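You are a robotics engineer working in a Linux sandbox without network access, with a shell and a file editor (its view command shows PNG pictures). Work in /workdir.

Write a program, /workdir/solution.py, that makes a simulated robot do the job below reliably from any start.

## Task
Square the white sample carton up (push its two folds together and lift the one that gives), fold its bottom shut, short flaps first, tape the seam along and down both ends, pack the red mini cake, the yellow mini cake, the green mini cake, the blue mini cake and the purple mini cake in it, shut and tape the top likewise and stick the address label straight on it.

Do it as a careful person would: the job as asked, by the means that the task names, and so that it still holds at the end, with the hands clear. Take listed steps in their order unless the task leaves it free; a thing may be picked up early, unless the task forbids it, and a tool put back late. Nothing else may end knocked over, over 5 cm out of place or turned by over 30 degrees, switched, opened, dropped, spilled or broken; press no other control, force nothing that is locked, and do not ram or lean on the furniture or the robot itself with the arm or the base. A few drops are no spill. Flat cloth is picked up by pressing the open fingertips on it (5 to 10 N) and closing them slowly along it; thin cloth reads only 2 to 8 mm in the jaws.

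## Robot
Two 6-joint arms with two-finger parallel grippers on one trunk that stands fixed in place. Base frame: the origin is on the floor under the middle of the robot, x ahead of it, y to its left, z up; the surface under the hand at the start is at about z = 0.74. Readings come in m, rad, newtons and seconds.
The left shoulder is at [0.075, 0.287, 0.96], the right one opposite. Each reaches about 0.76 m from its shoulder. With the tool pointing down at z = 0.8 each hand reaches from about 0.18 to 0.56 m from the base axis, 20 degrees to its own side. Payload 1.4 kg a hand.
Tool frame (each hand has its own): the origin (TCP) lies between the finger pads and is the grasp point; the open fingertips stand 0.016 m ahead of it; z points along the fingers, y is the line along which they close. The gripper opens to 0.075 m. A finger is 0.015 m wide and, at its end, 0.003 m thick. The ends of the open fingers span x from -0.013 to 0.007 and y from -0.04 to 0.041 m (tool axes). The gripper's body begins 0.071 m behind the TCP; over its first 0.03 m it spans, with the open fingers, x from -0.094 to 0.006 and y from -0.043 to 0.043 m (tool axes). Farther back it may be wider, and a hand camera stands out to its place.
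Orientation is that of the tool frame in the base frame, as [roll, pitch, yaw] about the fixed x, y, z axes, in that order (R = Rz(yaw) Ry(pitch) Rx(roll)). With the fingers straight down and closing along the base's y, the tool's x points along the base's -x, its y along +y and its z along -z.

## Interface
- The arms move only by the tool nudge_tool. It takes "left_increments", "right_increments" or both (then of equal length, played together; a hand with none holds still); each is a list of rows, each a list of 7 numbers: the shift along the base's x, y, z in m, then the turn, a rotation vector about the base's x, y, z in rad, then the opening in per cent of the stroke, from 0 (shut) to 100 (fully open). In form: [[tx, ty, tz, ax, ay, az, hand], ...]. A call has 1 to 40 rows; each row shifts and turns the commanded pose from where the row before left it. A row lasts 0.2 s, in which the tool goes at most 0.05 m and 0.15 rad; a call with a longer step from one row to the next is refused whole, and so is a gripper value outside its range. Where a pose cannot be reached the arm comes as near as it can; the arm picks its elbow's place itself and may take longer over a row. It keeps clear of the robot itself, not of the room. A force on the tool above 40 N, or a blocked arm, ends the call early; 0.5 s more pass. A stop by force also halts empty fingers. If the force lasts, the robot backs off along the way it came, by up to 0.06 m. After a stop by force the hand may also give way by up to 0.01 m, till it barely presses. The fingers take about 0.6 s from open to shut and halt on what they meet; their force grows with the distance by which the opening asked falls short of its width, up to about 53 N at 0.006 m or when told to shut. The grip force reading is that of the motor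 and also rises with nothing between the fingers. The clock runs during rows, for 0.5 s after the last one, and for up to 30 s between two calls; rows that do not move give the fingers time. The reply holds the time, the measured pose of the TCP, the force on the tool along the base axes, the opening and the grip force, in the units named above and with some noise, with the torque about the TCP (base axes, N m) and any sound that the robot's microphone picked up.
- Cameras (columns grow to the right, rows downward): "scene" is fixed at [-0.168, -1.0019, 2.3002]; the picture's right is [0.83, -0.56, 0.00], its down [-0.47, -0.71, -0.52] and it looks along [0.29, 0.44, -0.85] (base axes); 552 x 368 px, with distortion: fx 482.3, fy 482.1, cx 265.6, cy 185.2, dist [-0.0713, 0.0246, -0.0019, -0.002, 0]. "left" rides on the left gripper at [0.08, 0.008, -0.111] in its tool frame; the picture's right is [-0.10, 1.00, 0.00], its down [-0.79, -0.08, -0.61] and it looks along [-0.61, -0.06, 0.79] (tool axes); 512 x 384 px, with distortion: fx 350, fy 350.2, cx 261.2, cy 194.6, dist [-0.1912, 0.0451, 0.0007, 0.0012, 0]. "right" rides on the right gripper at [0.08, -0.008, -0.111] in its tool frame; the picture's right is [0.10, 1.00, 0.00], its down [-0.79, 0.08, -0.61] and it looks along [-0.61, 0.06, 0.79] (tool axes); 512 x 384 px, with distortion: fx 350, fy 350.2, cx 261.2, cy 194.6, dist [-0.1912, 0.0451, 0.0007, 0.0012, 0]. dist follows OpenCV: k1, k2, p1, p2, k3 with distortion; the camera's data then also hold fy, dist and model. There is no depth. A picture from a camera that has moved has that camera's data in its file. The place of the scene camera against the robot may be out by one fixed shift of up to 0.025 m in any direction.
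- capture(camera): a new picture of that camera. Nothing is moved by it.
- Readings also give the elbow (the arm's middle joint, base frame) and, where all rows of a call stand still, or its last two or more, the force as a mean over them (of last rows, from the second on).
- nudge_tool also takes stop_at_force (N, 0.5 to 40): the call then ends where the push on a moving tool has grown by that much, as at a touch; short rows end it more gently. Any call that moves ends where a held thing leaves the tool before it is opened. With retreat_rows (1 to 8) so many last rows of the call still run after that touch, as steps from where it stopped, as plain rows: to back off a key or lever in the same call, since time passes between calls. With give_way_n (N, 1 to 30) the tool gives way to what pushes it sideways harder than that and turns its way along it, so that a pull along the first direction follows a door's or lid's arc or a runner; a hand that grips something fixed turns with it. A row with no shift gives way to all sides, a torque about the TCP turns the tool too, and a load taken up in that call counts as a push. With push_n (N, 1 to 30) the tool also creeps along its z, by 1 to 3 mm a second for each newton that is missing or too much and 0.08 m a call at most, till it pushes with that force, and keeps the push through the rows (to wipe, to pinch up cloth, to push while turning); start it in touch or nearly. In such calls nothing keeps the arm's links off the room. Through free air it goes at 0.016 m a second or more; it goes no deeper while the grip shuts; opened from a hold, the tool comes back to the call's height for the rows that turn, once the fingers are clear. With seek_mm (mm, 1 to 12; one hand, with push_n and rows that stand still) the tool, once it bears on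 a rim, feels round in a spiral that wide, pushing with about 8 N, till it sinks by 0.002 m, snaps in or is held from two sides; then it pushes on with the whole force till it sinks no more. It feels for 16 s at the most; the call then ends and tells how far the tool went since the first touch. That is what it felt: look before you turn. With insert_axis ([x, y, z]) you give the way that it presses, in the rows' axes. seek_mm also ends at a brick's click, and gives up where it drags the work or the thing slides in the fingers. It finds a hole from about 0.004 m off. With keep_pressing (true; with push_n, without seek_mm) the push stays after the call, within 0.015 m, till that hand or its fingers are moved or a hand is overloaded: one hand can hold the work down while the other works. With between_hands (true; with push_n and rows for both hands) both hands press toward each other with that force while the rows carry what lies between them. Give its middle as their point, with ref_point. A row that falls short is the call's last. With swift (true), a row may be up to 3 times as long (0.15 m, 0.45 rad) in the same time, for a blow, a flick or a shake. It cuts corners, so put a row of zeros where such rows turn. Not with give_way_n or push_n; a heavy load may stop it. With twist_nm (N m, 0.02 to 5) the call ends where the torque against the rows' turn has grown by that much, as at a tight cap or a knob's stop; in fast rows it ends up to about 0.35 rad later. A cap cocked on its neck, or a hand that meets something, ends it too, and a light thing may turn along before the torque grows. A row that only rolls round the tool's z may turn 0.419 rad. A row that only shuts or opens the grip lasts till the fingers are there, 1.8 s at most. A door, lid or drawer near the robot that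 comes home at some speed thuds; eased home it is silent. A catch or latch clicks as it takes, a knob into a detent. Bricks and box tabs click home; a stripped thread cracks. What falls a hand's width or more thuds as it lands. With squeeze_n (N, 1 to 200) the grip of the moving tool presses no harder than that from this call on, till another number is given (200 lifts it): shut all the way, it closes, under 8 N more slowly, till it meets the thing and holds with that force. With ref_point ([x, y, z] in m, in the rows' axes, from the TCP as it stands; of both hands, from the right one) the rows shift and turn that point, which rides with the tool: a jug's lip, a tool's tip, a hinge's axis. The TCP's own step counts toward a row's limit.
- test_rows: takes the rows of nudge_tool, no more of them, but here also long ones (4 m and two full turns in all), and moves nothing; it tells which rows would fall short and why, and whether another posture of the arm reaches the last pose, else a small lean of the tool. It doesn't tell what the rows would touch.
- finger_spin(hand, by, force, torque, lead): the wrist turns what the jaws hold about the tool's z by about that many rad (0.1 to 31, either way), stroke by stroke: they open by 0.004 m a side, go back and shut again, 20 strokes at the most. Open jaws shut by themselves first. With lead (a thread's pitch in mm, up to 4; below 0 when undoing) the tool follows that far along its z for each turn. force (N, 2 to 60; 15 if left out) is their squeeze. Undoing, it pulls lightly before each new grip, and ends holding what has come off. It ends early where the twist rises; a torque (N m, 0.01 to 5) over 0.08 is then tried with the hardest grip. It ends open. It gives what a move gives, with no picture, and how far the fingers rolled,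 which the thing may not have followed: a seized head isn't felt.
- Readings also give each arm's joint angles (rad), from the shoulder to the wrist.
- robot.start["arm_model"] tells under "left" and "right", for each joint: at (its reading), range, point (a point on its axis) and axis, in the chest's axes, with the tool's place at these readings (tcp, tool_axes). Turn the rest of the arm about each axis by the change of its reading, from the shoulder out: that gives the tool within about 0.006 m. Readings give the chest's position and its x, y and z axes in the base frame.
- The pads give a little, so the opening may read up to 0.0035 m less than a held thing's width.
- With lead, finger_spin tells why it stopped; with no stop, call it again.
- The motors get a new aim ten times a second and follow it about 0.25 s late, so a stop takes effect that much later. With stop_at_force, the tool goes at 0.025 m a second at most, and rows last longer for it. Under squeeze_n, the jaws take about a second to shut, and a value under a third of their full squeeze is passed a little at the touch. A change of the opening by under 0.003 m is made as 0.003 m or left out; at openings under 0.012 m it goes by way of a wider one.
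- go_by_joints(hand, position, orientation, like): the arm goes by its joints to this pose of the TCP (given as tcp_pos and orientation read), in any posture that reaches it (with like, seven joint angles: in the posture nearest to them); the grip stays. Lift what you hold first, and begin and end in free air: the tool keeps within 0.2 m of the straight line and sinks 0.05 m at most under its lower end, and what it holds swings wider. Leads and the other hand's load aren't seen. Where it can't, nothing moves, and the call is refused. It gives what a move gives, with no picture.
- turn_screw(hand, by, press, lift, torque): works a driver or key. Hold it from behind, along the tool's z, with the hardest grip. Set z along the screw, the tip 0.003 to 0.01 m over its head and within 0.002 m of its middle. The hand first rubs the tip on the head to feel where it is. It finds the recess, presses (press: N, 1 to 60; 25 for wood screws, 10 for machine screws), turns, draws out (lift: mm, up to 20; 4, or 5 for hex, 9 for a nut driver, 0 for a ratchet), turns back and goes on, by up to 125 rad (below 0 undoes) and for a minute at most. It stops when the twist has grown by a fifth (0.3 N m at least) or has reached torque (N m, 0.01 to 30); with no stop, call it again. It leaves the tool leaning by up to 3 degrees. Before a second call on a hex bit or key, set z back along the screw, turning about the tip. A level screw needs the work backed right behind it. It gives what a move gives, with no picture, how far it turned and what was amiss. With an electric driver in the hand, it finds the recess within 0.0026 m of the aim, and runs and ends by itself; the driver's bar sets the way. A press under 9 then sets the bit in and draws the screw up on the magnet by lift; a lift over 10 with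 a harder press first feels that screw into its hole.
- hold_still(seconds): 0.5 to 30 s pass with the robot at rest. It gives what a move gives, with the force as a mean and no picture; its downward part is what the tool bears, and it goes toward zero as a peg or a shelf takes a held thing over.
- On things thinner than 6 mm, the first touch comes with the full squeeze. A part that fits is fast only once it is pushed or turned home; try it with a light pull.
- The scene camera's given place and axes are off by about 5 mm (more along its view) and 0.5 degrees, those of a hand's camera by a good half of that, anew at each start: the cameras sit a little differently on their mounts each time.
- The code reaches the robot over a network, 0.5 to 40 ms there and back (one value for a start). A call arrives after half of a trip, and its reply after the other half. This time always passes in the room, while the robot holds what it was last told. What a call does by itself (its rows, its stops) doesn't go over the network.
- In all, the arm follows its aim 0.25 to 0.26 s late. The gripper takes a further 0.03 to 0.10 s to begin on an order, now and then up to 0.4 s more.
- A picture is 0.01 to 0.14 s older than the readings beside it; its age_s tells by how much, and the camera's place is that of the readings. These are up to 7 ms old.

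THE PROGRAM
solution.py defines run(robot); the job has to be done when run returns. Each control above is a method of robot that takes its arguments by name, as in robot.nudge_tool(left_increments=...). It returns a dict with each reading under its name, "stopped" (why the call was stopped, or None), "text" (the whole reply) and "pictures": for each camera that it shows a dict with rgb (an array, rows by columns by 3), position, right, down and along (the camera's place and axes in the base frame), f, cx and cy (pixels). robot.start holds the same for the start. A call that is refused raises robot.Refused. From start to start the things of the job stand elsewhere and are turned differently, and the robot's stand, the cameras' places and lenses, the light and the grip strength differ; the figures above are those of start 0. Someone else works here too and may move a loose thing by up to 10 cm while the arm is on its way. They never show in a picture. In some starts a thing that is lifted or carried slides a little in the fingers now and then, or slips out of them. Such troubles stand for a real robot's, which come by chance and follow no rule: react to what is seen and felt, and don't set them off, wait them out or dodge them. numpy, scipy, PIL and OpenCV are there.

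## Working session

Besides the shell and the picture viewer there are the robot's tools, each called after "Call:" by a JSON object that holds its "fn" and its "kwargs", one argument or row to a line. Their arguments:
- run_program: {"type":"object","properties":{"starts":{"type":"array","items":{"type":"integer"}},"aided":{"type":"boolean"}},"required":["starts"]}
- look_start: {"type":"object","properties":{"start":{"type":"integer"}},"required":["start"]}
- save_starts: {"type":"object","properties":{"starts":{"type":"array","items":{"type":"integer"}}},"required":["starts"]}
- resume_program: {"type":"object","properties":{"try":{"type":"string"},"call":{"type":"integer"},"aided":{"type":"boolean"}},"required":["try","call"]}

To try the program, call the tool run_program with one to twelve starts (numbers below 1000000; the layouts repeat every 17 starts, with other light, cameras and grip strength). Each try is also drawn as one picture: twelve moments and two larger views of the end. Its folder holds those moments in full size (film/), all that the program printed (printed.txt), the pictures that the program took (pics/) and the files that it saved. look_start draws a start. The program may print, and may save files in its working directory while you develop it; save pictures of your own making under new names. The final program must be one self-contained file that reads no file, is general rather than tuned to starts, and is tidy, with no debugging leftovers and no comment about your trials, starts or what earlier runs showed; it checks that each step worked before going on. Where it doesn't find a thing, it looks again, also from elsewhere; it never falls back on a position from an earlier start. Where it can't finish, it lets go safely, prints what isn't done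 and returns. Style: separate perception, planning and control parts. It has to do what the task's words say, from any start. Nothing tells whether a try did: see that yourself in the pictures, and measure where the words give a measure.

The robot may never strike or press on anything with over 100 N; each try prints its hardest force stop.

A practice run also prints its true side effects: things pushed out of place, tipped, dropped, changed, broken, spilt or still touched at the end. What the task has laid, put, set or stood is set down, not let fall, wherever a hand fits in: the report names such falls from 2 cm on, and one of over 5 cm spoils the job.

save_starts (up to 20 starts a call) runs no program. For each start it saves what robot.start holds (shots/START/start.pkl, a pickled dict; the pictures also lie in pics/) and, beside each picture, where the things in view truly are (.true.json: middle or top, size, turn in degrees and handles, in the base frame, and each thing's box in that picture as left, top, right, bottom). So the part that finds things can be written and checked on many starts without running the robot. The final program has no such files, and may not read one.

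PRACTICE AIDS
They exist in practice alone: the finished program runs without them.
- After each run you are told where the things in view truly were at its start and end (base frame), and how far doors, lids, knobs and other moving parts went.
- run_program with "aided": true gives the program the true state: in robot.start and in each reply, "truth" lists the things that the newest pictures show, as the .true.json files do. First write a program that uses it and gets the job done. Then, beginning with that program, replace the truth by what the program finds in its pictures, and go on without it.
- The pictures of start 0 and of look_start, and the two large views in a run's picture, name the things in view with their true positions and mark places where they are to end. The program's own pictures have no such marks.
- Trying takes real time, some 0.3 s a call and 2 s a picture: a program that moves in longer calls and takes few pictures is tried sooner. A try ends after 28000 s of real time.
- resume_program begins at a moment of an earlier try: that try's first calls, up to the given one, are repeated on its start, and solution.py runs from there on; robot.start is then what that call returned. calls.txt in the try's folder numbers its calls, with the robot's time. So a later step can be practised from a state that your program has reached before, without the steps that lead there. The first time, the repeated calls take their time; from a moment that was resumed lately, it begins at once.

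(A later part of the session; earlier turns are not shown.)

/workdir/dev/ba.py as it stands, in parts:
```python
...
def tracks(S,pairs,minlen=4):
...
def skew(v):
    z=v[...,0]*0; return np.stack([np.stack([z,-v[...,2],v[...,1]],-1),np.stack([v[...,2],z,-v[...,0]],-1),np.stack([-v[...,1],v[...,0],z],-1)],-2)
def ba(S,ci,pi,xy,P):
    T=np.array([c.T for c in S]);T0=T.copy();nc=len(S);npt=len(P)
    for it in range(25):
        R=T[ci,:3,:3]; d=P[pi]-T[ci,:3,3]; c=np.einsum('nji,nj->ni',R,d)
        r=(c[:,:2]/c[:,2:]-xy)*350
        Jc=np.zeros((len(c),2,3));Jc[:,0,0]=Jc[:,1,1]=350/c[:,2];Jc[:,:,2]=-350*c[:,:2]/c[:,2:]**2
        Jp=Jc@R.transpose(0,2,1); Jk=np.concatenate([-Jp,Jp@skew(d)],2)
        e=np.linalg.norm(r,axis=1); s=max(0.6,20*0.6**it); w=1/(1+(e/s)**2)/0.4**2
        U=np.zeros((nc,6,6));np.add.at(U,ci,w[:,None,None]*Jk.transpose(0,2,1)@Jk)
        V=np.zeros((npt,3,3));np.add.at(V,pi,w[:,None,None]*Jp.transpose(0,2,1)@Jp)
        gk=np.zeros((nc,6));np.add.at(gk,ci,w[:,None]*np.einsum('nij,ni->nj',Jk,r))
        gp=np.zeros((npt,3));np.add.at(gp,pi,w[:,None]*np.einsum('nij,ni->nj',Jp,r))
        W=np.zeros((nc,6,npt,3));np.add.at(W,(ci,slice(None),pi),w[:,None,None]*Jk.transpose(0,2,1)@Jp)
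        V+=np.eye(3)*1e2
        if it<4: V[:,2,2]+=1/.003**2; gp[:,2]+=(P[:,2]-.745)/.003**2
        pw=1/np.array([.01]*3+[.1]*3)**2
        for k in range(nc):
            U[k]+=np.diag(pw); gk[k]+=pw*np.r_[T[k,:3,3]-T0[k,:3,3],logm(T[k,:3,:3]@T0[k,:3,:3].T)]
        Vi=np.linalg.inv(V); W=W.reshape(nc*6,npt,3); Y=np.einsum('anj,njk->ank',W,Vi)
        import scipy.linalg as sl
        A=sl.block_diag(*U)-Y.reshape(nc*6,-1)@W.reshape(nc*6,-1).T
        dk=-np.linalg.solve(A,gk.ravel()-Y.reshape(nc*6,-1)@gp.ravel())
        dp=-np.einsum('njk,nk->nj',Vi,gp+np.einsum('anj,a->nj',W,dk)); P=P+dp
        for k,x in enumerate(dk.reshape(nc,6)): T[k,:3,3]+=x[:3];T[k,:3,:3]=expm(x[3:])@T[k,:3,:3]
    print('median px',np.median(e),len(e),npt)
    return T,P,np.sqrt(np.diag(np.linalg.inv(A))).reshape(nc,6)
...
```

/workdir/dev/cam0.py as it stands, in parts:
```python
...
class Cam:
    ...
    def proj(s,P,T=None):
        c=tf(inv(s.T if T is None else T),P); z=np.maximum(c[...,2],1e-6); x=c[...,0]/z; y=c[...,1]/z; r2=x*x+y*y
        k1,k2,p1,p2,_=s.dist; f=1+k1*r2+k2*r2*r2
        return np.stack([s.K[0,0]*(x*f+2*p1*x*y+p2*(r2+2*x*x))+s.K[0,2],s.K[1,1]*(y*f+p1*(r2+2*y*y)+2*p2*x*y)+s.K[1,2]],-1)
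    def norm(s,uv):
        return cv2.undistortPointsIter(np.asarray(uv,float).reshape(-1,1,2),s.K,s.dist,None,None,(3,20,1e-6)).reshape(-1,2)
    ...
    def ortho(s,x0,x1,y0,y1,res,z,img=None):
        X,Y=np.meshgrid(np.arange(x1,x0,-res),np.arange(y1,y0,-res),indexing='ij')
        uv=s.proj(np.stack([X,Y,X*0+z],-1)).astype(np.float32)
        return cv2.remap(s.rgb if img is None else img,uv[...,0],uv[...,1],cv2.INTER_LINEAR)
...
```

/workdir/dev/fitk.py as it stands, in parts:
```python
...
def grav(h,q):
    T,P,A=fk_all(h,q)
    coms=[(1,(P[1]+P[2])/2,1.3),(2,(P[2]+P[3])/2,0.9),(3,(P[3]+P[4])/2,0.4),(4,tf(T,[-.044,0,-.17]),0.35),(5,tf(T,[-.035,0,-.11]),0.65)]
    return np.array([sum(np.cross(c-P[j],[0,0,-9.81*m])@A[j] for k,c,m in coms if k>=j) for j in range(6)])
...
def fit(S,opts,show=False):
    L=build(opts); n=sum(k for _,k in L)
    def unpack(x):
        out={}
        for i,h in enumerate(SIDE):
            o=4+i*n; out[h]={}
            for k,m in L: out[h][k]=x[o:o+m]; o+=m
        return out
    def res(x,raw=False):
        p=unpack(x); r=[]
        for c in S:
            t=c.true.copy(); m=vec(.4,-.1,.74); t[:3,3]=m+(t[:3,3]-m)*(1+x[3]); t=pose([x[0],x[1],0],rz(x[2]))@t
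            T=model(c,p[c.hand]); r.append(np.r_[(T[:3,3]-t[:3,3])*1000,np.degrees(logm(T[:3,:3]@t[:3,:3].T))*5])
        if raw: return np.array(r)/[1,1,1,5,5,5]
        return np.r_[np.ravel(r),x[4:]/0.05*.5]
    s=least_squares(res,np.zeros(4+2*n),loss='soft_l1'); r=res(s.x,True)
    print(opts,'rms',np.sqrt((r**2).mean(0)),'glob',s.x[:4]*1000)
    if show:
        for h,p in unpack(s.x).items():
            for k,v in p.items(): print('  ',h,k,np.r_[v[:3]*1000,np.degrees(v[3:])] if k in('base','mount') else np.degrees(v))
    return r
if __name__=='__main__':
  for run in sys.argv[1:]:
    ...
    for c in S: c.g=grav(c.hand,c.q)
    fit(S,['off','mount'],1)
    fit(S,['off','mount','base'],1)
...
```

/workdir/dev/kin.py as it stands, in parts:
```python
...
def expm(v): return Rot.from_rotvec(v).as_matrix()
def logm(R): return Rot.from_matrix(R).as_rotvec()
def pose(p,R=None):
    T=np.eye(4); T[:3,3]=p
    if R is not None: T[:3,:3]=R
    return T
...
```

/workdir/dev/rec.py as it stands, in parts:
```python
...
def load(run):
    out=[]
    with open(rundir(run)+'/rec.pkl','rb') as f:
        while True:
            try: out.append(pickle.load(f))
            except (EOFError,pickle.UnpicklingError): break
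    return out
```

```bash
cd /workdir/dev; python3 - <<'EOF'
import re
s=open('fitk.py').read()
s=s.replace("o=4+i*n","o=7+i*n").replace("t=pose([x[0],x[1],0],rz(x[2]))@t","t=pose(m+x[:3],expm(x[4:7]))@pose(-m)@t").replace("x[4:]/0.05","x[7:]/0.05").replace("4+2*n","7+2*n").replace("s.x[:4]*1000","s.x[:7]*1000").replace("    return r\n","    return r,s.x\n")
s=s[:s.index("    fit(S,['off','mount'],1)")]+"""    r,x=fit(S,['off','mount'],1)
    fit(S,['off','mount','base'],0)
    r,x=fit(S,['off','mount','flex'],1)
    m=vec(.4,-.1,.74); Q=(P-m)*(1+x[3])@expm(x[4:7]).T+m+x[:3]
    print(np.histogram(Q[:,2],np.arange(.730,.765,.001))[0])
    r,x=fit(S,['off','mount','flex','play'],1)
    if run=='5_3':
        for c,e in list(zip(S,r))[:14]: print(e,c.g)
"""
open('fitk.py','w').write(s)
EOF
time python3 fitk.py 5_3 5_4
```

```text
['off', 'mount'] rms [0.87 0.75 0.86 0.12 0.19 0.14] glob [ -5.42   9.01   9.74  13.19 -26.34   5.28   1.82]
   left off [-1.91  0.26  0.67  3.13 -0.25  0.65]
   left mount [-0.57  0.21  3.24 -0.01  0.34 -0.13]
   right off [ 1.07 -0.24  0.2  -0.51 -1.04  0.51]
   right mount [ 4.04 -1.75 -2.11 -0.08 -0.53  0.44]
['off', 'mount', 'base'] rms [0.64 0.62 0.5  0.12 0.17 0.14] glob [ -8.24   0.21   7.    19.25 -35.64  11.9  -15.26]
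['off', 'mount', 'flex'] rms [0.86 0.71 0.63 0.08 0.12 0.13] glob [ -7.6    8.98   9.06  10.6  -25.87   9.41   2.39]
   left off [-1.8  -0.18 -0.26  3.   -0.38  0.66]
   left mount [-0.84  0.05  4.03  0.05  0.4  -0.26]
   left flex [ 0.    0.04  0.24  0.58  0.83 -2.45]
   right off [ 1.14 -0.6   0.56 -0.45 -1.05  0.32]
   right mount [ 4.47 -1.9  -1.42 -0.05 -0.61  0.59]
   right flex [ 0.    0.05 -0.05  0.84  0.79 -0.26]
[  3   4   6  11  17  29  53 106 103  88  66  67  79  63  48  33  33  36  60 107 149 157 154 248 176  49  15   7   2   0   3   3   3   1   2]
['off', 'mount', 'flex', 'play'] rms [0.84 0.71 0.63 0.08 0.1  0.13] glob [ -7.63   9.02   8.92  10.71 -25.7    9.58   2.35]
   left off [-1.8  -0.07 -0.18  3.01 -0.41  0.64]
   left mount [-0.82  0.09  3.99  0.03  0.44 -0.27]
   left flex [-0.    0.04  0.27  0.07  0.61 -0.5 ]
   left play [ 0.   -0.07 -0.18  0.15  0.06 -0.06]
   right off [ 1.14 -0.29  0.29 -0.48 -1.06  0.24]
   right mount [ 4.65 -1.88 -1.48 -0.05 -0.64  0.66]
   right flex [ 0.    0.05 -0.05  0.55  0.52  0.94]
   right play [-0.   -0.29  0.29  0.11  0.06 -0.07]
[-0.26  0.33  0.97 -0.1  -0.15 -0.14] [ 0.    5.92  4.53 -0.01 -0.04  0.  ]
[0.48 0.02 0.18 0.01 0.04 0.  ] [ 0.    7.4   4.16 -0.22 -0.21  0.04]
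[-0.91 -0.07  0.28 -0.03 -0.12 -0.05] [ 0.    4.25  5.01  0.45 -0.    0.02]
[ 0.15  0.49 -1.04  0.06  0.02  0.07] [ 0.    3.46  4.51  0.08 -0.01  0.01]
[ 0.67  0.24  0.35 -0.01  0.12 -0.  ] [ 0.    7.13  4.07 -0.33 -0.23  0.01]
[ 0.98  0.28  0.13  0.1   0.04 -0.23] [ 0.    5.71  4.47  0.04 -0.03 -0.  ]
[-0.28  1.11  0.43 -0.1  -0.01  0.11] [ 0.    6.13  4.6   0.05 -0.15  0.02]
[ 1.    0.48 -0.05 -0.    0.1   0.06] [ 0.    7.72  4.09 -0.21 -0.26 -0.01]
[-0.85 -0.48  0.11 -0.11  0.01 -0.2 ] [ 0.    6.08  4.09 -0.32 -0.07 -0.01]
[-0.57 -0.7   1.76  0.03 -0.27 -0.2 ] [0.   7.37 4.6  0.02 0.21 0.01]
[ 0.07  0.99  0.03 -0.   -0.03  0.11] [ 0.    8.12  4.21 -0.17 -0.22 -0.01]
[-0.19  0.5  -0.79 -0.02  0.   -0.12] [ 0.    2.21  4.98  0.58  0.19 -0.03]
[ 0.4   1.34 -0.59 -0.05  0.03  0.09] [ 0.    5.88  4.62  0.29  0.11 -0.01]
[-0.74  0.32  0.08 -0.02 -0.01 -0.14] [0.   3.26 4.93 0.37 0.05 0.01]
['off', 'mount'] rms [0.84 1.04 0.98 0.13 0.16 0.15] glob [-24.27   8.62   8.19  24.17 -19.97  21.12  10.28]
   left off [-0.99  0.2   1.14  3.9  -2.25  2.94]
   left mount [ 1.34 -1.43 -1.03  0.04  0.3   0.06]
   right off [-0.13  0.39  0.86  2.55 -1.32 -1.15]
   right mount [-0.81 -2.32  2.75  0.16 -0.55  0.23]
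['off', 'mount', 'base'] rms [0.45 0.61 0.55 0.11 0.13 0.12] glob [-23.81   6.03   7.01  34.03 -24.23  19.52   6.98]
['off', 'mount', 'flex'] rms [0.94 1.03 0.65 0.08 0.11 0.13] glob [-26.49   9.46   7.82  23.53 -18.19  27.01  10.98]
   left off [-0.96 -0.41 -0.01  4.12 -2.4   2.24]
   left mount [-0.2  -1.31 -1.12  0.16  0.82 -0.57]
   left flex [0.   0.07 0.24 0.08 1.48 1.86]
   right off [-0.03  0.07  0.97  2.68 -1.42 -0.04]
   right mount [-3.37 -2.79  3.22  0.22  0.09 -0.61]
   right flex [-0.    0.05 -0.04  0.98  1.25  0.26]
[ 55  65  57  33  29  30  28  28  56  52  52  54  56  86  94 144 252 233 235 253 149 108  55   7   1   6   0   1   0   1   0   0   1   0   1]
['off', 'mount', 'flex', 'play'] rms [0.95 1.01 0.66 0.07 0.1  0.13] glob [-26.76   9.28   7.59  23.69 -18.07  27.42  10.68]
   left off [-0.93 -0.19  0.03  2.28 -2.41  2.16]
   left mount [-0.4  -1.34 -1.15  0.17  0.89 -0.65]
   left flex [-0.    0.07  0.22  0.    1.13 -0.42]
   left play [ 0.   -0.19  0.03  1.88  0.07  0.09]
   right off [-0.07  0.03  0.77  2.6  -1.45 -0.  ]
   right mount [-3.52 -2.71  3.02  0.23  0.11 -0.66]
   right flex [ 0.    0.05 -0.14  0.67  0.99 -0.59]
   right play [-0.    0.03  0.77  0.15  0.05  0.01]
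real	0m53.326s
user	1m4.926s
sys	0m0.152s
```

```bash
cd /workdir/dev; cat > plotp.py <<'EOF'
from fitk import *
ims=[]
for run in ('5_3','5_4'):
    S,P=pickle.load(open(f'../tmp/ba_{run}.pkl','rb'))
    for c in S: c.g=grav(c.hand,c.q)
    r,x=fit(S,['off','mount'],0)
    m=vec(.4,-.1,.74); Q=(P-m)*(1+x[3])@expm(x[4:7]).T+m+x[:3]
    im=np.zeros((600,900,3),np.uint8)
    for p in Q:
        col=cv2.applyColorMap(np.uint8([[np.clip((p[2]-.73)/.03*255,0,255)]]),cv2.COLORMAP_JET)[0,0]
        cv2.circle(im,(int((.3-p[1])*1000),int((.8-p[0])*1000)),3,col.tolist(),-1)
    ims.append(im)
cv2.imwrite('../tmp/m.png',np.hstack(ims))
EOF
python3 plotp.py; python3 -c "
import pickle,numpy as np
for s in range(17):
    d=pickle.load(open(f'../shots/{s}/start.pkl','rb'))['pictures']
    print(s,[ (d[h]['f'],d[h]['cx'],d[h]['cy'],d[h]['dist'][:2].tolist()) for h in ('left','right')])
" | head -5
```

```text
['off', 'mount'] rms [0.87 0.75 0.86 0.12 0.19 0.14] glob [ -5.42   9.01   9.74  13.19 -26.34   5.28   1.82]
['off', 'mount'] rms [0.84 1.04 0.98 0.13 0.16 0.15] glob [-24.27   8.62   8.19  24.17 -19.97  21.12  10.28]
0 [(350.0, 261.2, 194.6, [-0.1912, 0.0451]), (350.0, 261.2, 194.6, [-0.1912, 0.0451])]
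1 [(350.0, 261.2, 194.6, [-0.1912, 0.0451]), (350.0, 261.2, 194.6, [-0.1912, 0.0451])]
2 [(350.0, 261.2, 194.6, [-0.1912, 0.0451]), (350.0, 261.2, 194.6, [-0.1912, 0.0451])]
3 [(350.0, 261.2, 194.6, [-0.1912, 0.0451]), (350.0, 261.2, 194.6, [-0.1912, 0.0451])]
4 [(350.0, 261.2, 194.6, [-0.1912, 0.0451]), (350.0, 261.2, 194.6, [-0.1912, 0.0451])]
```

View /workdir/tmp/m.png

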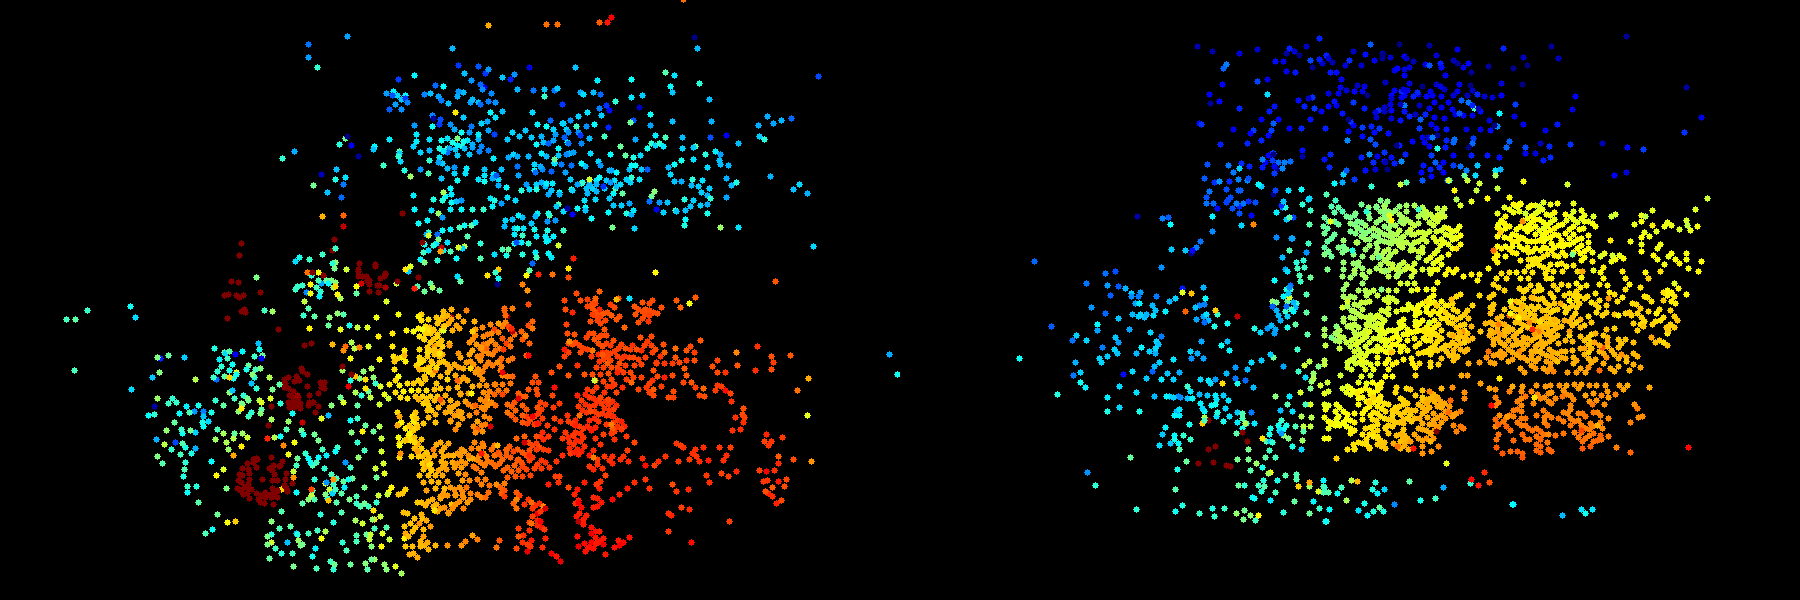

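```bash
cd /workdir/dev; cat > mba.py <<'EOF'
from ba import *
from fitk import grav
import scipy.linalg as sl
np.set_printoptions(precision=2,suppress=True,linewidth=170)
D=np.pi/180
PRI={'off':vec(1.5,.7,.7,3,2,2)*D,'mount':np.r_[[.003]*3,[.4*D]*3],'flex':vec(.01,.2,.2,1,1,1)*D,'play':vec(.01,.01,.01,.2,.2,.2)*D,'base':np.r_[[.005]*3,[.5*D]*3],'intr':vec(.01,.01,.01,.02),'link':np.full(6,.002),'gain':np.full(6,.01)}
def model(c,p):
    dq=p['off']+p.get('flex',0)*c.g+p.get('play',0)*np.tanh(c.g/0.03)+p.get('gain',0)*(c.q-vec(0,.3,1.5,1,1.57,0))
    T=fk(c.hand,c.q+dq)@inv(fk(c.hand,c.q))@c.T@pose(p['mount'][:3],expm(p['mount'][3:]))
    if 'base' in p:
        b=vec(.06,.3*SIDE[c.hand],.92); T=pose(b+p['base'][:3],expm(p['base'][3:]))@pose(-b)@T
    return T
def mba(S,ci,pi,xy,P,wood,opts,show=True,fixed={},extra=1e-4):
    n=sum(len(PRI[k]) for k in opts); sig=np.concatenate([PRI[k] for k in opts]*2)
    def unpack(x):
        out={}
        for i,h in enumerate(SIDE):
            o=i*n; out[h]=dict(fixed)
            for k in opts: out[h][k]=x[o:o+len(PRI[k])]; o+=len(PRI[k])
        return out
    nc=len(S);npt=len(P);x=np.zeros(2*n); hi=np.array([list(SIDE).index(c.hand) for c in S])
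    for it in range(16):
        p=unpack(x);T=np.array([model(c,p[c.hand]) for c in S])
        if it%5==0:
            B=np.zeros((nc,10,2*n))
            for j in range(2*n):
                e=np.zeros(2*n);e[j]=1e-5;pp=unpack(x+e)
                for k,c in enumerate(S):
                    if hi[k]==j//n:
                        t=model(c,pp[c.hand]);B[k,:6,j]=np.r_[t[:3,3]-T[k,:3,3],logm(t[:3,:3]@T[k,:3,:3].T)]/1e-5
                        if 'intr' in opts: B[k,6:,j]=(pp[c.hand]['intr']-p[c.hand]['intr'])/1e-5
            B=B.reshape(nc*10,-1)
        I=np.array([p[c.hand].get('intr',np.zeros(4)) for c in S])[ci]
        R=T[ci,:3,:3]; d=P[pi]-T[ci,:3,3]; c=np.einsum('nji,nj->ni',R,d)
        Ji=np.zeros((len(c),2,4));Ji[:,:,0]=xy;Ji[:,0,1]=Ji[:,1,2]=1;Ji[:,:,3]=xy*(xy**2).sum(1)[:,None];Ji*=350
        r=(c[:,:2]/c[:,2:]-xy)*350+np.einsum('nij,nj->ni',Ji,I)
        Jc=np.zeros((len(c),2,3));Jc[:,0,0]=Jc[:,1,1]=350/c[:,2];Jc[:,:,2]=-350*c[:,:2]/c[:,2:]**2
        Jp=Jc@R.transpose(0,2,1); Jk=np.concatenate([-Jp,Jp@skew(d),Ji],2)
        e=np.linalg.norm(r,axis=1); s=max(0.7,20*0.55**it); w=1/(1+(e/s)**2)/0.6**2
        U=np.zeros((nc,10,10));np.add.at(U,ci,w[:,None,None]*Jk.transpose(0,2,1)@Jk)
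        V=np.zeros((npt,3,3));np.add.at(V,pi,w[:,None,None]*Jp.transpose(0,2,1)@Jp)
        gk=np.zeros((nc,10));np.add.at(gk,ci,w[:,None]*np.einsum('nij,ni->nj',Jk,r))
        gp=np.zeros((npt,3));np.add.at(gp,pi,w[:,None]*np.einsum('nij,ni->nj',Jp,r))
        W=np.zeros((nc,10,npt,3));np.add.at(W,(ci,slice(None),pi),w[:,None,None]*Jk.transpose(0,2,1)@Jp)
        V+=np.eye(3)*1e2
        dz=P[:,2]-.74; wz=np.where(wood,1/(1+(dz/max(.0015,.03*.6**it))**2)/.001**2,1/.02**2); V[:,2,2]+=wz; gp[:,2]+=wz*dz
        Vi=np.linalg.inv(V); W=(B.T@W.reshape(nc*10,-1)).reshape(-1,npt,3); Y=np.einsum('anj,njk->ank',W,Vi).reshape(2*n,-1)
        A=B.T@sl.block_diag(*U)@B-Y@W.reshape(2*n,-1).T+np.diag(1/sig**2*10)
        dx=-np.linalg.solve(A,B.T@gk.ravel()-Y@gp.ravel()+x/sig**2*10); x=x+dx
        P=P-np.einsum('njk,nk->nj',Vi,gp+np.einsum('anj,a->nj',W,dx))
    print(opts,'median px %.3f'%np.median(e),'wood z',np.percentile(P[wood,2],[25,50,75])*1000)
    p=unpack(x)
    if show:
        for k in opts:
            print('  ',k,*[np.r_[v[:3]*1000,np.degrees(v[3:])] if k in('base','mount') else v*(350 if k=='intr' else 1/D) for v in (p['left'][k],p['right'][k])])
    return p,P
def woodness(S,ci,pi,xy):
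    sat=np.zeros(len(ci))
    for k,c in enumerate(S):
        m=ci==k; uv=c.proj(np.c_[xy[m],np.ones(m.sum())],np.eye(4)).round().astype(int)
        hsv=cv2.cvtColor(cv2.blur(c.rgb,(7,7)),cv2.COLOR_RGB2HSV)[uv[:,1].clip(0,383),uv[:,0].clip(0,511)]
        sat[m]=(hsv[:,1]>50)&(hsv[:,1]<125)&(hsv[:,0]>10)&(hsv[:,0]<25)
    return np.bincount(pi,sat)/np.bincount(pi)>0.7
if __name__=='__main__':
  for run in sys.argv[1:]:
    S,pairs=pickle.load(open(f'../tmp/sfm_{run}.pkl','rb'))
    for c in S: c.g=grav(c.hand,c.q)
    ci,pi,xy,P=tracks(S,pairs); wood=woodness(S,ci,pi,xy)
    for o in (['off','mount'],['off','mount','flex','play'],['off','mount','flex','play','intr'],['off','mount','flex','play','intr','base'],['off','mount','flex','play','intr','gain']):
        mba(S,ci,pi,xy,P,wood,o)
EOF
time python3 mba.py 5_3 5_4
```

```text
['off', 'mount'] median px 1.072 wood z [739.64 740.01 740.38]
   off [-1.98  1.07 -0.01  3.6  -0.51  1.06] [ 1.01  0.28 -0.28 -0.1  -0.98  1.  ]
   mount [ 0.98  1.15 -1.69 -0.2   0.05  0.04] [ 1.84 -1.22 -5.01 -0.19 -0.01  0.01]
['off', 'mount', 'flex', 'play'] median px 0.854 wood z [739.62 740.02 740.42]
   off [-1.96 -0.86  0.11  2.85 -0.6   1.14] [ 1.2  -0.98  0.2  -0.26 -1.01  0.99]
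   mount [-0.03 -0.06  2.29 -0.1   0.19  0.09] [ 2.62 -1.62 -2.34 -0.02 -0.08 -0.07]
   flex [ 0.    0.1   0.27 -0.28  0.18  0.04] [0.   0.11 0.01 0.63 0.6  0.05]
   play [ 0.   -0.    0.    0.17  0.22 -0.12] [ 0.   -0.    0.    0.06  0.05 -0.05]
['off', 'mount', 'flex', 'play', 'intr'] median px 0.837 wood z [739.63 740.02 740.43]
   off [-1.95 -0.86  0.17  2.9  -0.63  1.16] [ 1.23 -0.93  0.27 -0.17 -1.    1.02]
   mount [ 0.13 -0.28  1.45  0.18  0.21  0.1 ] [ 2.3  -1.13 -4.81 -0.15 -0.13 -0.09]
   flex [ 0.    0.1   0.25 -0.27  0.24  0.06] [ 0.    0.11 -0.02  0.64  0.51  0.11]
   play [ 0.   -0.    0.    0.17  0.21 -0.08] [ 0.   -0.    0.    0.06  0.06 -0.02]
   intr [ 1.48  0.28 -2.06 -0.08] [ 2.48 -0.72  1.21  0.09]
['off', 'mount', 'flex', 'play', 'intr', 'base'] median px 0.818 wood z [739.63 739.99 740.26]
   off [-1.25  0.52  0.14  2.98 -0.7   1.15] [ 0.74 -0.62  0.26  0.02 -1.02  1.08]
   mount [-0.19 -0.56  0.68  0.13  0.18  0.03] [ 2.1  -1.41 -4.98 -0.15 -0.11 -0.1 ]
   flex [ 0.    0.06  0.1   0.06  0.74 -0.03] [ 0.    0.08 -0.1   0.62  0.16  0.16]
   play [ 0.    0.    0.    0.14  0.16 -0.14] [ 0.   -0.    0.    0.07  0.07  0.02]
   intr [ 3.17 -0.38 -1.16  0.01] [ 2.11 -0.78  0.88 -0.27]
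   base [ 2.1   2.07 -7.97 -0.42 -1.44  0.14] [-2.09 -2.05 -7.86 -0.1  -0.85  0.08]
['off', 'mount', 'flex', 'play', 'intr', 'gain'] median px 0.815 wood z [739.61 740.   740.38]
   off [-1.77 -0.38  0.44  2.48 -0.64  1.16] [ 1.32 -0.36  1.17 -1.06 -1.01  1.04]
   mount [ 0.2  -0.13  0.92  0.12  0.22  0.08] [ 2.42 -0.49 -5.36 -0.24 -0.1  -0.09]
   flex [0.   0.03 0.25 0.11 0.41 0.02] [ 0.   -0.01  0.    0.79  0.23  0.  ]
   play [ 0.   -0.    0.    0.16  0.21 -0.11] [ 0.   -0.    0.    0.07  0.08 -0.06]
   intr [ 2.09  0.47 -1.74  0.17] [ 2.63 -0.32  1.18 -0.03]
   gain [-0.11  0.54  0.04  0.31  0.08 -0.02] [-0.17  0.43 -0.35  0.19  0.08 -0.06]
['off', 'mount'] median px 1.003 wood z [732.66 739.62 740.11]
   off [-1.04  1.84 -0.94  5.26 -2.38  3.03] [-0.26  1.32  0.39  2.68 -1.41 -0.48]
   mount [ 2.31  1.15 -5.88  0.2   0.26  0.05] [-2.85 -2.77 -1.94 -0.13 -0.17 -0.05]
['off', 'mount', 'flex', 'play'] median px 0.812 wood z [735.91 739.68 740.27]
   off [-0.87 -0.72  0.86  4.43 -2.53  3.31] [ 0.07 -0.96  1.67  2.46 -1.48 -0.37]
   mount [ 2.24 -1.29 -1.86  0.16  0.24  0.06] [-3.12 -2.07  2.22  0.22 -0.11 -0.11]
   flex [ 0.    0.12 -0.05  0.47  1.99  0.21] [ 0.    0.16 -0.03  0.56  1.32  0.02]
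   play [ 0.   -0.    0.    0.36 -0.03  0.15] [ 0.   -0.    0.    0.12  0.06 -0.01]
['off', 'mount', 'flex', 'play', 'intr'] median px 0.787 wood z [735.8  739.68 740.29]
   off [-0.83 -0.79  1.11  4.32 -2.57  3.4 ] [ 0.06 -1.04  2.02  2.55 -1.46 -0.33]
   mount [ 2.73 -0.68 -4.6  -0.06  0.3   0.09] [-3.53 -1.34 -2.24 -0.05 -0.17 -0.16]
   flex [ 0.    0.13 -0.07  0.45  1.79  0.19] [ 0.    0.17 -0.11  0.65  1.38 -0.01]
   play [ 0.   -0.    0.    0.37 -0.03  0.18] [ 0.   -0.    0.    0.11  0.05  0.04]
   intr [ 2.42  0.94  1.72 -0.02] [ 4.2  -0.93  2.27  0.77]
['off', 'mount', 'flex', 'play', 'intr', 'base'] median px 0.728 wood z [739.58 739.97 740.3 ]
   off [-0.54  0.42  0.94  3.4  -2.78  3.63] [ 0.27  0.67  1.22  2.35 -1.49 -0.34]
   mount [ 2.38 -1.74 -6.78 -0.23  0.29  0.09] [-2.94 -3.3  -0.34  0.12 -0.26 -0.14]
   flex [ 0.    0.03 -0.05  0.14  0.78  0.07] [ 0.    0.07 -0.12  0.69  1.47  0.05]
   play [ 0.    0.    0.    0.42 -0.03  0.15] [0.   0.   0.   0.13 0.05 0.08]
   intr [ 3.64  0.69  2.33 -0.53] [ 2.34 -0.83  0.86  0.73]
   base [ 0.72  5.31 -3.61  0.52 -1.55  0.06] [-0.64 -5.15 -4.24 -0.09 -1.65  0.03]
['off', 'mount', 'flex', 'play', 'intr', 'gain'] median px 0.741 wood z [737.72 739.76 740.38]
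   off [-0.98  1.12  2.72  3.02 -2.63  3.49] [ 0.64  0.03  2.18  2.27 -1.45 -0.29]
   mount [ 2.28 -0.71 -3.99  0.06  0.32  0.11] [-2.88 -1.17 -0.72  0.1  -0.19 -0.18]
   flex [ 0.   -0.25  0.01 -0.38  0.94  0.07] [ 0.    0.01 -0.05  0.46  0.61 -0.08]
   play [ 0.    0.    0.    0.45 -0.04  0.09] [ 0.    0.    0.    0.11  0.05 -0.06]
   intr [3.55 0.62 0.46 1.31] [ 3.55 -0.35  0.62  1.7 ]
   gain [ 0.08  0.68 -1.8  -1.53 -0.23 -0.07] [-0.34  0.33 -0.66 -0.42 -0.3  -0.03]
real	0m20.487s
user	0m32.253s
sys	0m0.523s
```

```bash
cd /workdir/dev; python3 - <<'EOF'
s=open('mba.py').read()
s=s[:s.index("    for o in (")]+"""    c0=vec(.3735,-.299) if run=='5_3' else vec(.49,-.318)
    wood&=~((abs(P[:,0]-c0[0])<.155)&(abs(P[:,1]-c0[1])<.23))
    for o in (['off','mount','flex','play'],['off','mount','flex','play','intr'],['off','mount','flex','play','intr','base']):
        p,Q=mba(S,ci,pi,xy,P,wood,o)
        k=(abs(Q[:,0]-c0[0])<.12)&(abs(Q[:,1]-c0[1]+.085)<.1); print('back wall z',np.median(Q[k,2]))
        # carton edges
        ims=[]
        for c in S:
            c2=Cam({'rgb':c.rgb,'f':1,'fy':1,'cx':0,'cy':0,'dist':c.dist},model(c,p[c.hand])); c2.K=c.K.copy()
            I=p[c.hand].get('intr',np.zeros(4)); c2.K[0,0]*=1-I[0]; c2.K[1,1]*=1-I[0]; c2.K[:2,2]-=I[1:3]*350
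            o=c2.ortho(c0[0]-.16,c0[0]+.16,c0[1]-.23,c0[1]+.23,.001,.753).astype(float); o[o.max(2)<70]=np.nan; ims.append(o)
        cv2.imwrite(f'../tmp/o{run}.png',np.nan_to_num(np.nanmedian(ims,0))[:,:,::-1]) if len(p['left'])==5 else 0
"""
open('mba.py','w').write(s)
EOF
python3 -W ignore mba.py 5_3 5_4; python3 -c "
import cv2,numpy as np
im=np.hstack([cv2.resize(cv2.imread(f'../tmp/o5_{k}.png'),None,fx=2,fy=2) for k in (3,4)]);cv2.imwrite('../tmp/m.png',im)"
```

```text
['off', 'mount', 'flex', 'play'] median px 0.851 wood z [739.62 740.   740.34]
   off [-1.96 -0.89  0.14  2.89 -0.6   1.14] [ 1.2  -0.97  0.2  -0.21 -1.01  0.99]
   mount [-0.03 -0.01  2.25 -0.11  0.19  0.09] [ 2.61 -1.57 -2.44 -0.03 -0.08 -0.07]
   flex [ 0.    0.1   0.26 -0.28  0.14  0.04] [ 0.    0.1  -0.    0.62  0.53  0.06]
   play [ 0.   -0.    0.    0.17  0.22 -0.12] [ 0.   -0.    0.    0.06  0.05 -0.04]
back wall z 0.7546616303556277
['off', 'mount', 'flex', 'play', 'intr'] median px 0.834 wood z [739.62 739.98 740.33]
   off [-1.95 -0.9   0.2   2.94 -0.63  1.16] [ 1.24 -0.92  0.26 -0.12 -1.01  1.03]
   mount [ 0.13 -0.21  1.32  0.17  0.21  0.09] [ 2.26 -1.06 -5.   -0.16 -0.14 -0.09]
   flex [ 0.    0.1   0.24 -0.26  0.2   0.06] [ 0.    0.11 -0.03  0.63  0.44  0.12]
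   play [ 0.   -0.    0.    0.17  0.21 -0.09] [ 0.   -0.    0.    0.06  0.06 -0.01]
   intr [ 1.55  0.27 -1.99 -0.02] [ 2.58 -0.8   1.25  0.07]
back wall z 0.7548610692914821
['off', 'mount', 'flex', 'play', 'intr', 'base'] median px 0.814 wood z [739.63 740.   740.22]
   off [-1.25  0.52  0.13  2.98 -0.7   1.15] [ 0.74 -0.6   0.25  0.02 -1.02  1.08]
   mount [-0.2  -0.52  0.6   0.13  0.18  0.03] [ 2.1  -1.39 -5.   -0.15 -0.11 -0.09]
   flex [ 0.    0.06  0.1   0.07  0.73 -0.04] [ 0.    0.08 -0.1   0.62  0.16  0.15]
   play [ 0.    0.    0.    0.14  0.17 -0.14] [ 0.   -0.    0.    0.07  0.08  0.02]
   intr [ 3.23 -0.39 -1.15  0.06] [ 2.13 -0.79  0.89 -0.24]
   base [ 2.1   2.08 -7.27 -0.44 -1.36  0.14] [-2.09 -2.06 -6.96 -0.1  -0.78  0.08]
back wall z 0.7526754821075439
['off', 'mount', 'flex', 'play'] median px 0.817 wood z [735.51 739.66 740.23]
   off [-0.86 -0.79  0.89  4.46 -2.53  3.31] [ 0.07 -1.08  1.72  2.49 -1.48 -0.36]
   mount [ 2.23 -1.22 -1.95  0.15  0.24  0.06] [-3.13 -1.97  2.14  0.21 -0.11 -0.12]
   flex [ 0.    0.12 -0.05  0.46  1.91  0.21] [ 0.    0.16 -0.03  0.55  1.26  0.02]
   play [ 0.   -0.    0.    0.36 -0.03  0.15] [ 0.   -0.    0.    0.11  0.06 -0.02]
back wall z 0.7487588481274337
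['off', 'mount', 'flex', 'play', 'intr'] median px 0.790 wood z [735.87 739.64 740.2 ]
   off [-0.82 -0.87  1.14  4.36 -2.57  3.4 ] [ 0.06 -1.17  2.07  2.57 -1.46 -0.32]
   mount [ 2.76 -0.6  -4.71 -0.06  0.3   0.09] [-3.52 -1.22 -2.4  -0.05 -0.16 -0.16]
   flex [ 0.    0.13 -0.08  0.44  1.71  0.18] [ 0.    0.17 -0.11  0.64  1.32 -0.01]
   play [ 0.   -0.    0.    0.36 -0.03  0.18] [ 0.   -0.    0.    0.11  0.05  0.03]
   intr [2.42 0.99 1.74 0.03] [ 4.26 -0.9   2.3   0.78]
back wall z 0.7489372843938322
['off', 'mount', 'flex', 'play', 'intr', 'base'] median px 0.727 wood z [739.6  739.97 740.26]
   off [-0.53  0.4   0.94  3.4  -2.78  3.63] [ 0.27  0.68  1.22  2.35 -1.49 -0.34]
   mount [ 2.37 -1.75 -6.75 -0.23  0.29  0.09] [-2.94 -3.3  -0.36  0.12 -0.26 -0.14]
   flex [ 0.    0.03 -0.05  0.14  0.77  0.06] [ 0.    0.07 -0.12  0.69  1.47  0.04]
   play [ 0.    0.    0.    0.42 -0.03  0.15] [0.   0.   0.   0.13 0.05 0.08]
   intr [ 3.61  0.68  2.33 -0.53] [ 2.36 -0.83  0.88  0.72]
   base [ 0.76  5.26 -3.28  0.49 -1.49  0.06] [-0.7  -5.15 -3.51 -0.13 -1.6   0.03]
back wall z 0.7507990319033124[ WARN:0@6.908] global loadsave.cpp:1063 imwrite_ Unsupported depth image for selected encoder is fallbacked to CV_8U.
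Traceback (most recent call last):
  File "<string>", line 3, in <module>
    im=np.hstack([cv2.resize(cv2.imread(f'../tmp/o5_{k}.png'),None,fx=2,fy=2) for k in (3,4)]);cv2.imwrite('../tmp/m.png',im)
ValueError: all the input array dimensions except for the concatenation axis must match exactly, but along dimension 0, the array at index 0 has size 640 and the array at index 1 has size 642
```

View /workdir/tmp/m.png

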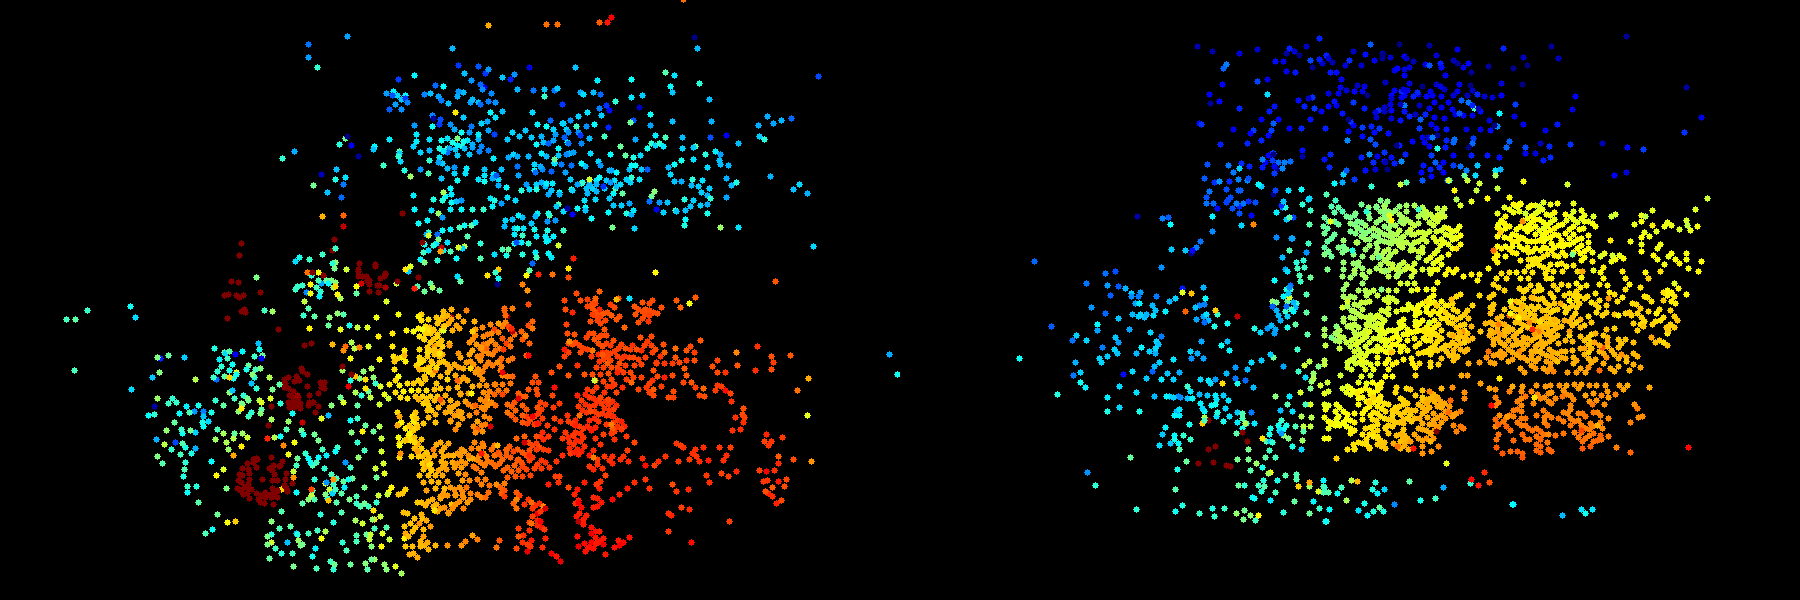

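```bash
cd /workdir/dev; python3 -c "
import cv2,numpy as np
out=[]
for k,c0,cen,yaw in ((3,(.3735,-.299),(.3755,-.299),2.3),(4,(.49,-.318),(.49,-.318),0)):
    im=cv2.resize(cv2.imread(f'../tmp/o5_{k}.png')[:320,:460],None,fx=2,fy=2)
    a=np.radians(yaw);R=np.array([[np.cos(a),-np.sin(a)],[np.sin(a),np.cos(a)]])
    for u in (-.132,-.047,.047,.132):
        for v in (-.205,.035,.205):
            p=R@[u,v]+cen; cv2.drawMarker(im,(int((c0[1]+.23-p[1])*2000),int((c0[0]+.16-p[0])*2000)),(0,0,255),0,10)
    out.append(im)
cv2.imwrite('../tmp/m.png',np.hstack(out))"
```

```text
(no output)
```

View /workdir/tmp/m.png

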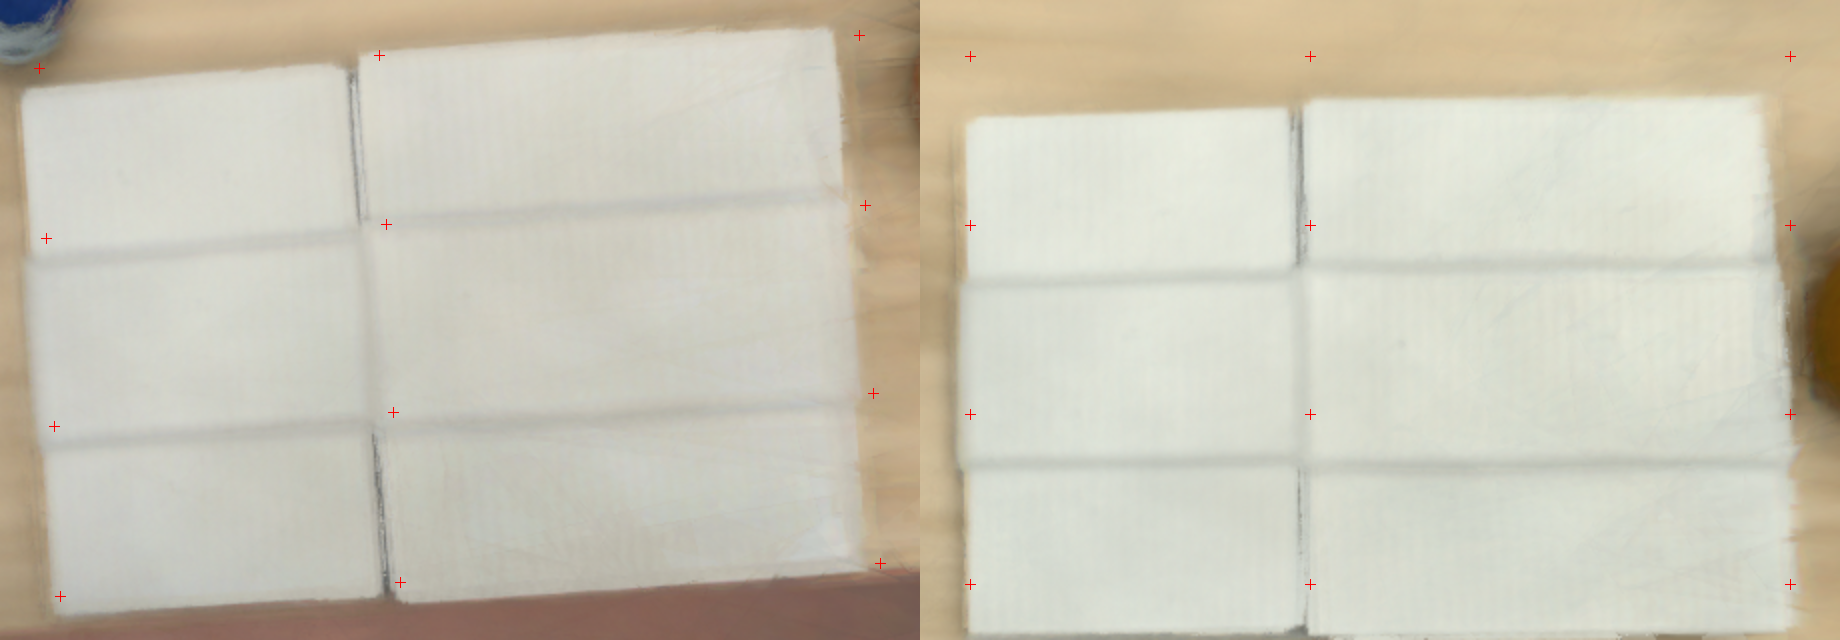

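```bash
cd /workdir/dev; python3 - <<'EOF'
s=open('mba.py').read()
s=s.replace("'base':np.r_[[.005]*3,[.5*D]*3]","'base':np.r_[[.03]*3,[2*D]*3]")
s=s.replace("        dx=-np.linalg.solve(A,B.T@gk.ravel()-Y@gp.ravel()+x/sig**2*10); x=x+dx",
"""        def tcperr(x):
            p=unpack(x); return np.concatenate([(model(c,p[c.hand])@inv(c.T@pose(p[c.hand]['mount'][:3],expm(p[c.hand]['mount'][3:])))@c.tcp)[:3,3]-c.tcp[:3,3] for c in S[::3]])/.004
        r0=tcperr(x)
        if it%5==0: J0=np.array([(tcperr(x+e*1e-5)-r0)/1e-5 for e in np.eye(2*n)]).T
        dx=-np.linalg.solve(A+J0.T@J0,B.T@gk.ravel()-Y@gp.ravel()+x/sig**2*10+J0.T@r0); x=x+dx""")
s=s.replace("    p=unpack(x)\n    if show","    p=unpack(x); print('   tcp err rms',np.sqrt((r0.reshape(-1,3)**2).mean(0))*4)\n    if show")
s=s[:s.index("    for o in (")]+"""    for o in (['off','mount','flex','play','base'],['off','mount','flex','play','base','intr']):
        p,Q=mba(S,ci,pi,xy,P,wood,o)
        k=(abs(Q[:,0]-c0[0])<.12)&(abs(Q[:,1]-c0[1]+.085)<.1); print('back wall z',np.median(Q[k,2]))
        ims=[]
        for c in S:
            c2=Cam({'rgb':c.rgb,'f':1,'fy':1,'cx':0,'cy':0,'dist':c.dist},model(c,p[c.hand])); c2.K=c.K.copy()
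            o=c2.ortho(c0[0]-.16,c0[0]+.16,c0[1]-.23,c0[1]+.23,.001,.753).astype(float); o[o.max(2)<70]=np.nan; ims.append(o)
        if len(p['left'])==5: cv2.imwrite(f'../tmp/o{run}.png',np.nan_to_num(np.nanmedian(ims,0))[:,:,::-1].astype(np.uint8))
"""
open('mba.py','w').write(s)
EOF
python3 -W ignore mba.py 5_3 5_4; python3 -c "
import cv2,numpy as np
out=[]
for k,c0,cen,yaw in ((3,(.3735,-.299),(.3755,-.299),2.3),(4,(.49,-.318),(.49,-.318),0)):
    im=cv2.resize(cv2.imread(f'../tmp/o5_{k}.png')[:320,:460],None,fx=1.5,fy=1.5)
    a=np.radians(yaw);R=np.array([[np.cos(a),-np.sin(a)],[np.sin(a),np.cos(a)]])
    for u in (-.132,-.047,.047,.132):
        for v in (-.205,.035,.205):
            p=R@[u,v]+cen; cv2.drawMarker(im,(int((c0[1]+.23-p[1])*1500),int((c0[0]+.16-p[0])*1500)),(0,0,255),0,10)
    out.append(im)
cv2.imwrite('../tmp/m.png',np.hstack(out))"
```

```text
['off', 'mount', 'flex', 'play', 'base'] median px 0.828 wood z [739.65 739.99 740.25]
   tcp err rms [2.39 6.14 7.5 ]
   off [-0.28  0.66  0.12  3.   -0.68  1.22] [ 0.07 -0.58  0.2  -0.04 -1.03  1.04]
   mount [-0.1  -0.63  3.29 -0.04  0.2   0.07] [ 2.48 -1.78 -3.01 -0.05 -0.07 -0.06]
   flex [ 0.    0.05  0.09  0.13  0.88 -0.08] [ 0.    0.07 -0.09  0.63  0.22  0.08]
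   play [ 0.    0.    0.    0.14  0.16 -0.17] [ 0.   -0.    0.    0.07  0.07 -0.02]
   base [ 9.94 -5.25 -8.26 -0.35 -1.66  0.51] [-0.59 -9.39 -8.97 -0.01 -1.    0.13]
back wall z 0.7515697752630611
['off', 'mount', 'flex', 'play', 'base', 'intr'] median px 0.818 wood z [739.64 740.   740.25]
   tcp err rms [2.33 6.03 7.81]
   off [-0.28  0.81  0.14  3.06 -0.71  1.18] [ 0.07 -0.57  0.24  0.04 -1.02  1.07]
   mount [-0.13 -0.48  0.4   0.11  0.15  0.04] [ 2.11 -1.34 -5.07 -0.16 -0.13 -0.08]
   flex [ 0.    0.05  0.07  0.15  0.91 -0.04] [ 0.    0.08 -0.1   0.62  0.19  0.15]
   play [ 0.    0.    0.    0.14  0.16 -0.13] [ 0.   -0.    0.    0.07  0.08  0.02]
   base [10.02 -5.26 -9.36 -0.47 -1.83  0.49] [-0.34 -9.26 -9.82  0.01 -1.09  0.13]
   intr [ 3.71 -0.47 -0.87  0.06] [ 2.25 -0.84  0.99 -0.25]
back wall z 0.7515022959431481
['off', 'mount', 'flex', 'play', 'base'] median px 0.758 wood z [739.6  739.98 740.3 ]
   tcp err rms [4.18 7.66 8.14]
   off [-0.3   0.51  0.84  3.62 -2.77  3.62] [ 0.19  0.75  1.    2.33 -1.51 -0.37]
   mount [ 2.02 -2.19 -3.43  0.05  0.25  0.05] [-2.51 -3.72  1.91  0.2  -0.21 -0.11]
   flex [ 0.    0.02 -0.07  0.13  0.84  0.03] [ 0.    0.05 -0.08  0.63  1.22  0.05]
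   play [ 0.    0.    0.    0.39 -0.02  0.13] [0.   0.   0.   0.13 0.06 0.05]
   base [13.12 -2.15 -4.43  0.66 -1.73  0.53] [ 13.82 -12.4   -5.03  -0.1   -1.72   0.33]
back wall z 0.7502865028142498
['off', 'mount', 'flex', 'play', 'base', 'intr'] median px 0.736 wood z [739.59 739.99 740.29]
   tcp err rms [3.43 7.64 8.24]
   off [-0.27  0.64  0.92  3.39 -2.78  3.62] [ 0.16  0.86  1.19  2.36 -1.49 -0.33]
   mount [ 2.35 -1.76 -6.64 -0.22  0.29  0.07] [-3.   -3.34 -0.37  0.12 -0.25 -0.15]
   flex [ 0.    0.03 -0.06  0.17  1.03  0.05] [ 0.    0.06 -0.12  0.73  1.58  0.03]
   play [ 0.    0.    0.    0.41 -0.04  0.16] [0.   0.   0.   0.13 0.05 0.08]
   base [13.59 -1.8  -4.12  0.51 -1.86  0.49] [ 13.81 -12.13  -5.6    0.    -1.91   0.28]
   intr [ 3.74  0.64  2.35 -0.58] [ 2.53 -0.88  1.01  0.7 ]
back wall z 0.750029482375541
```

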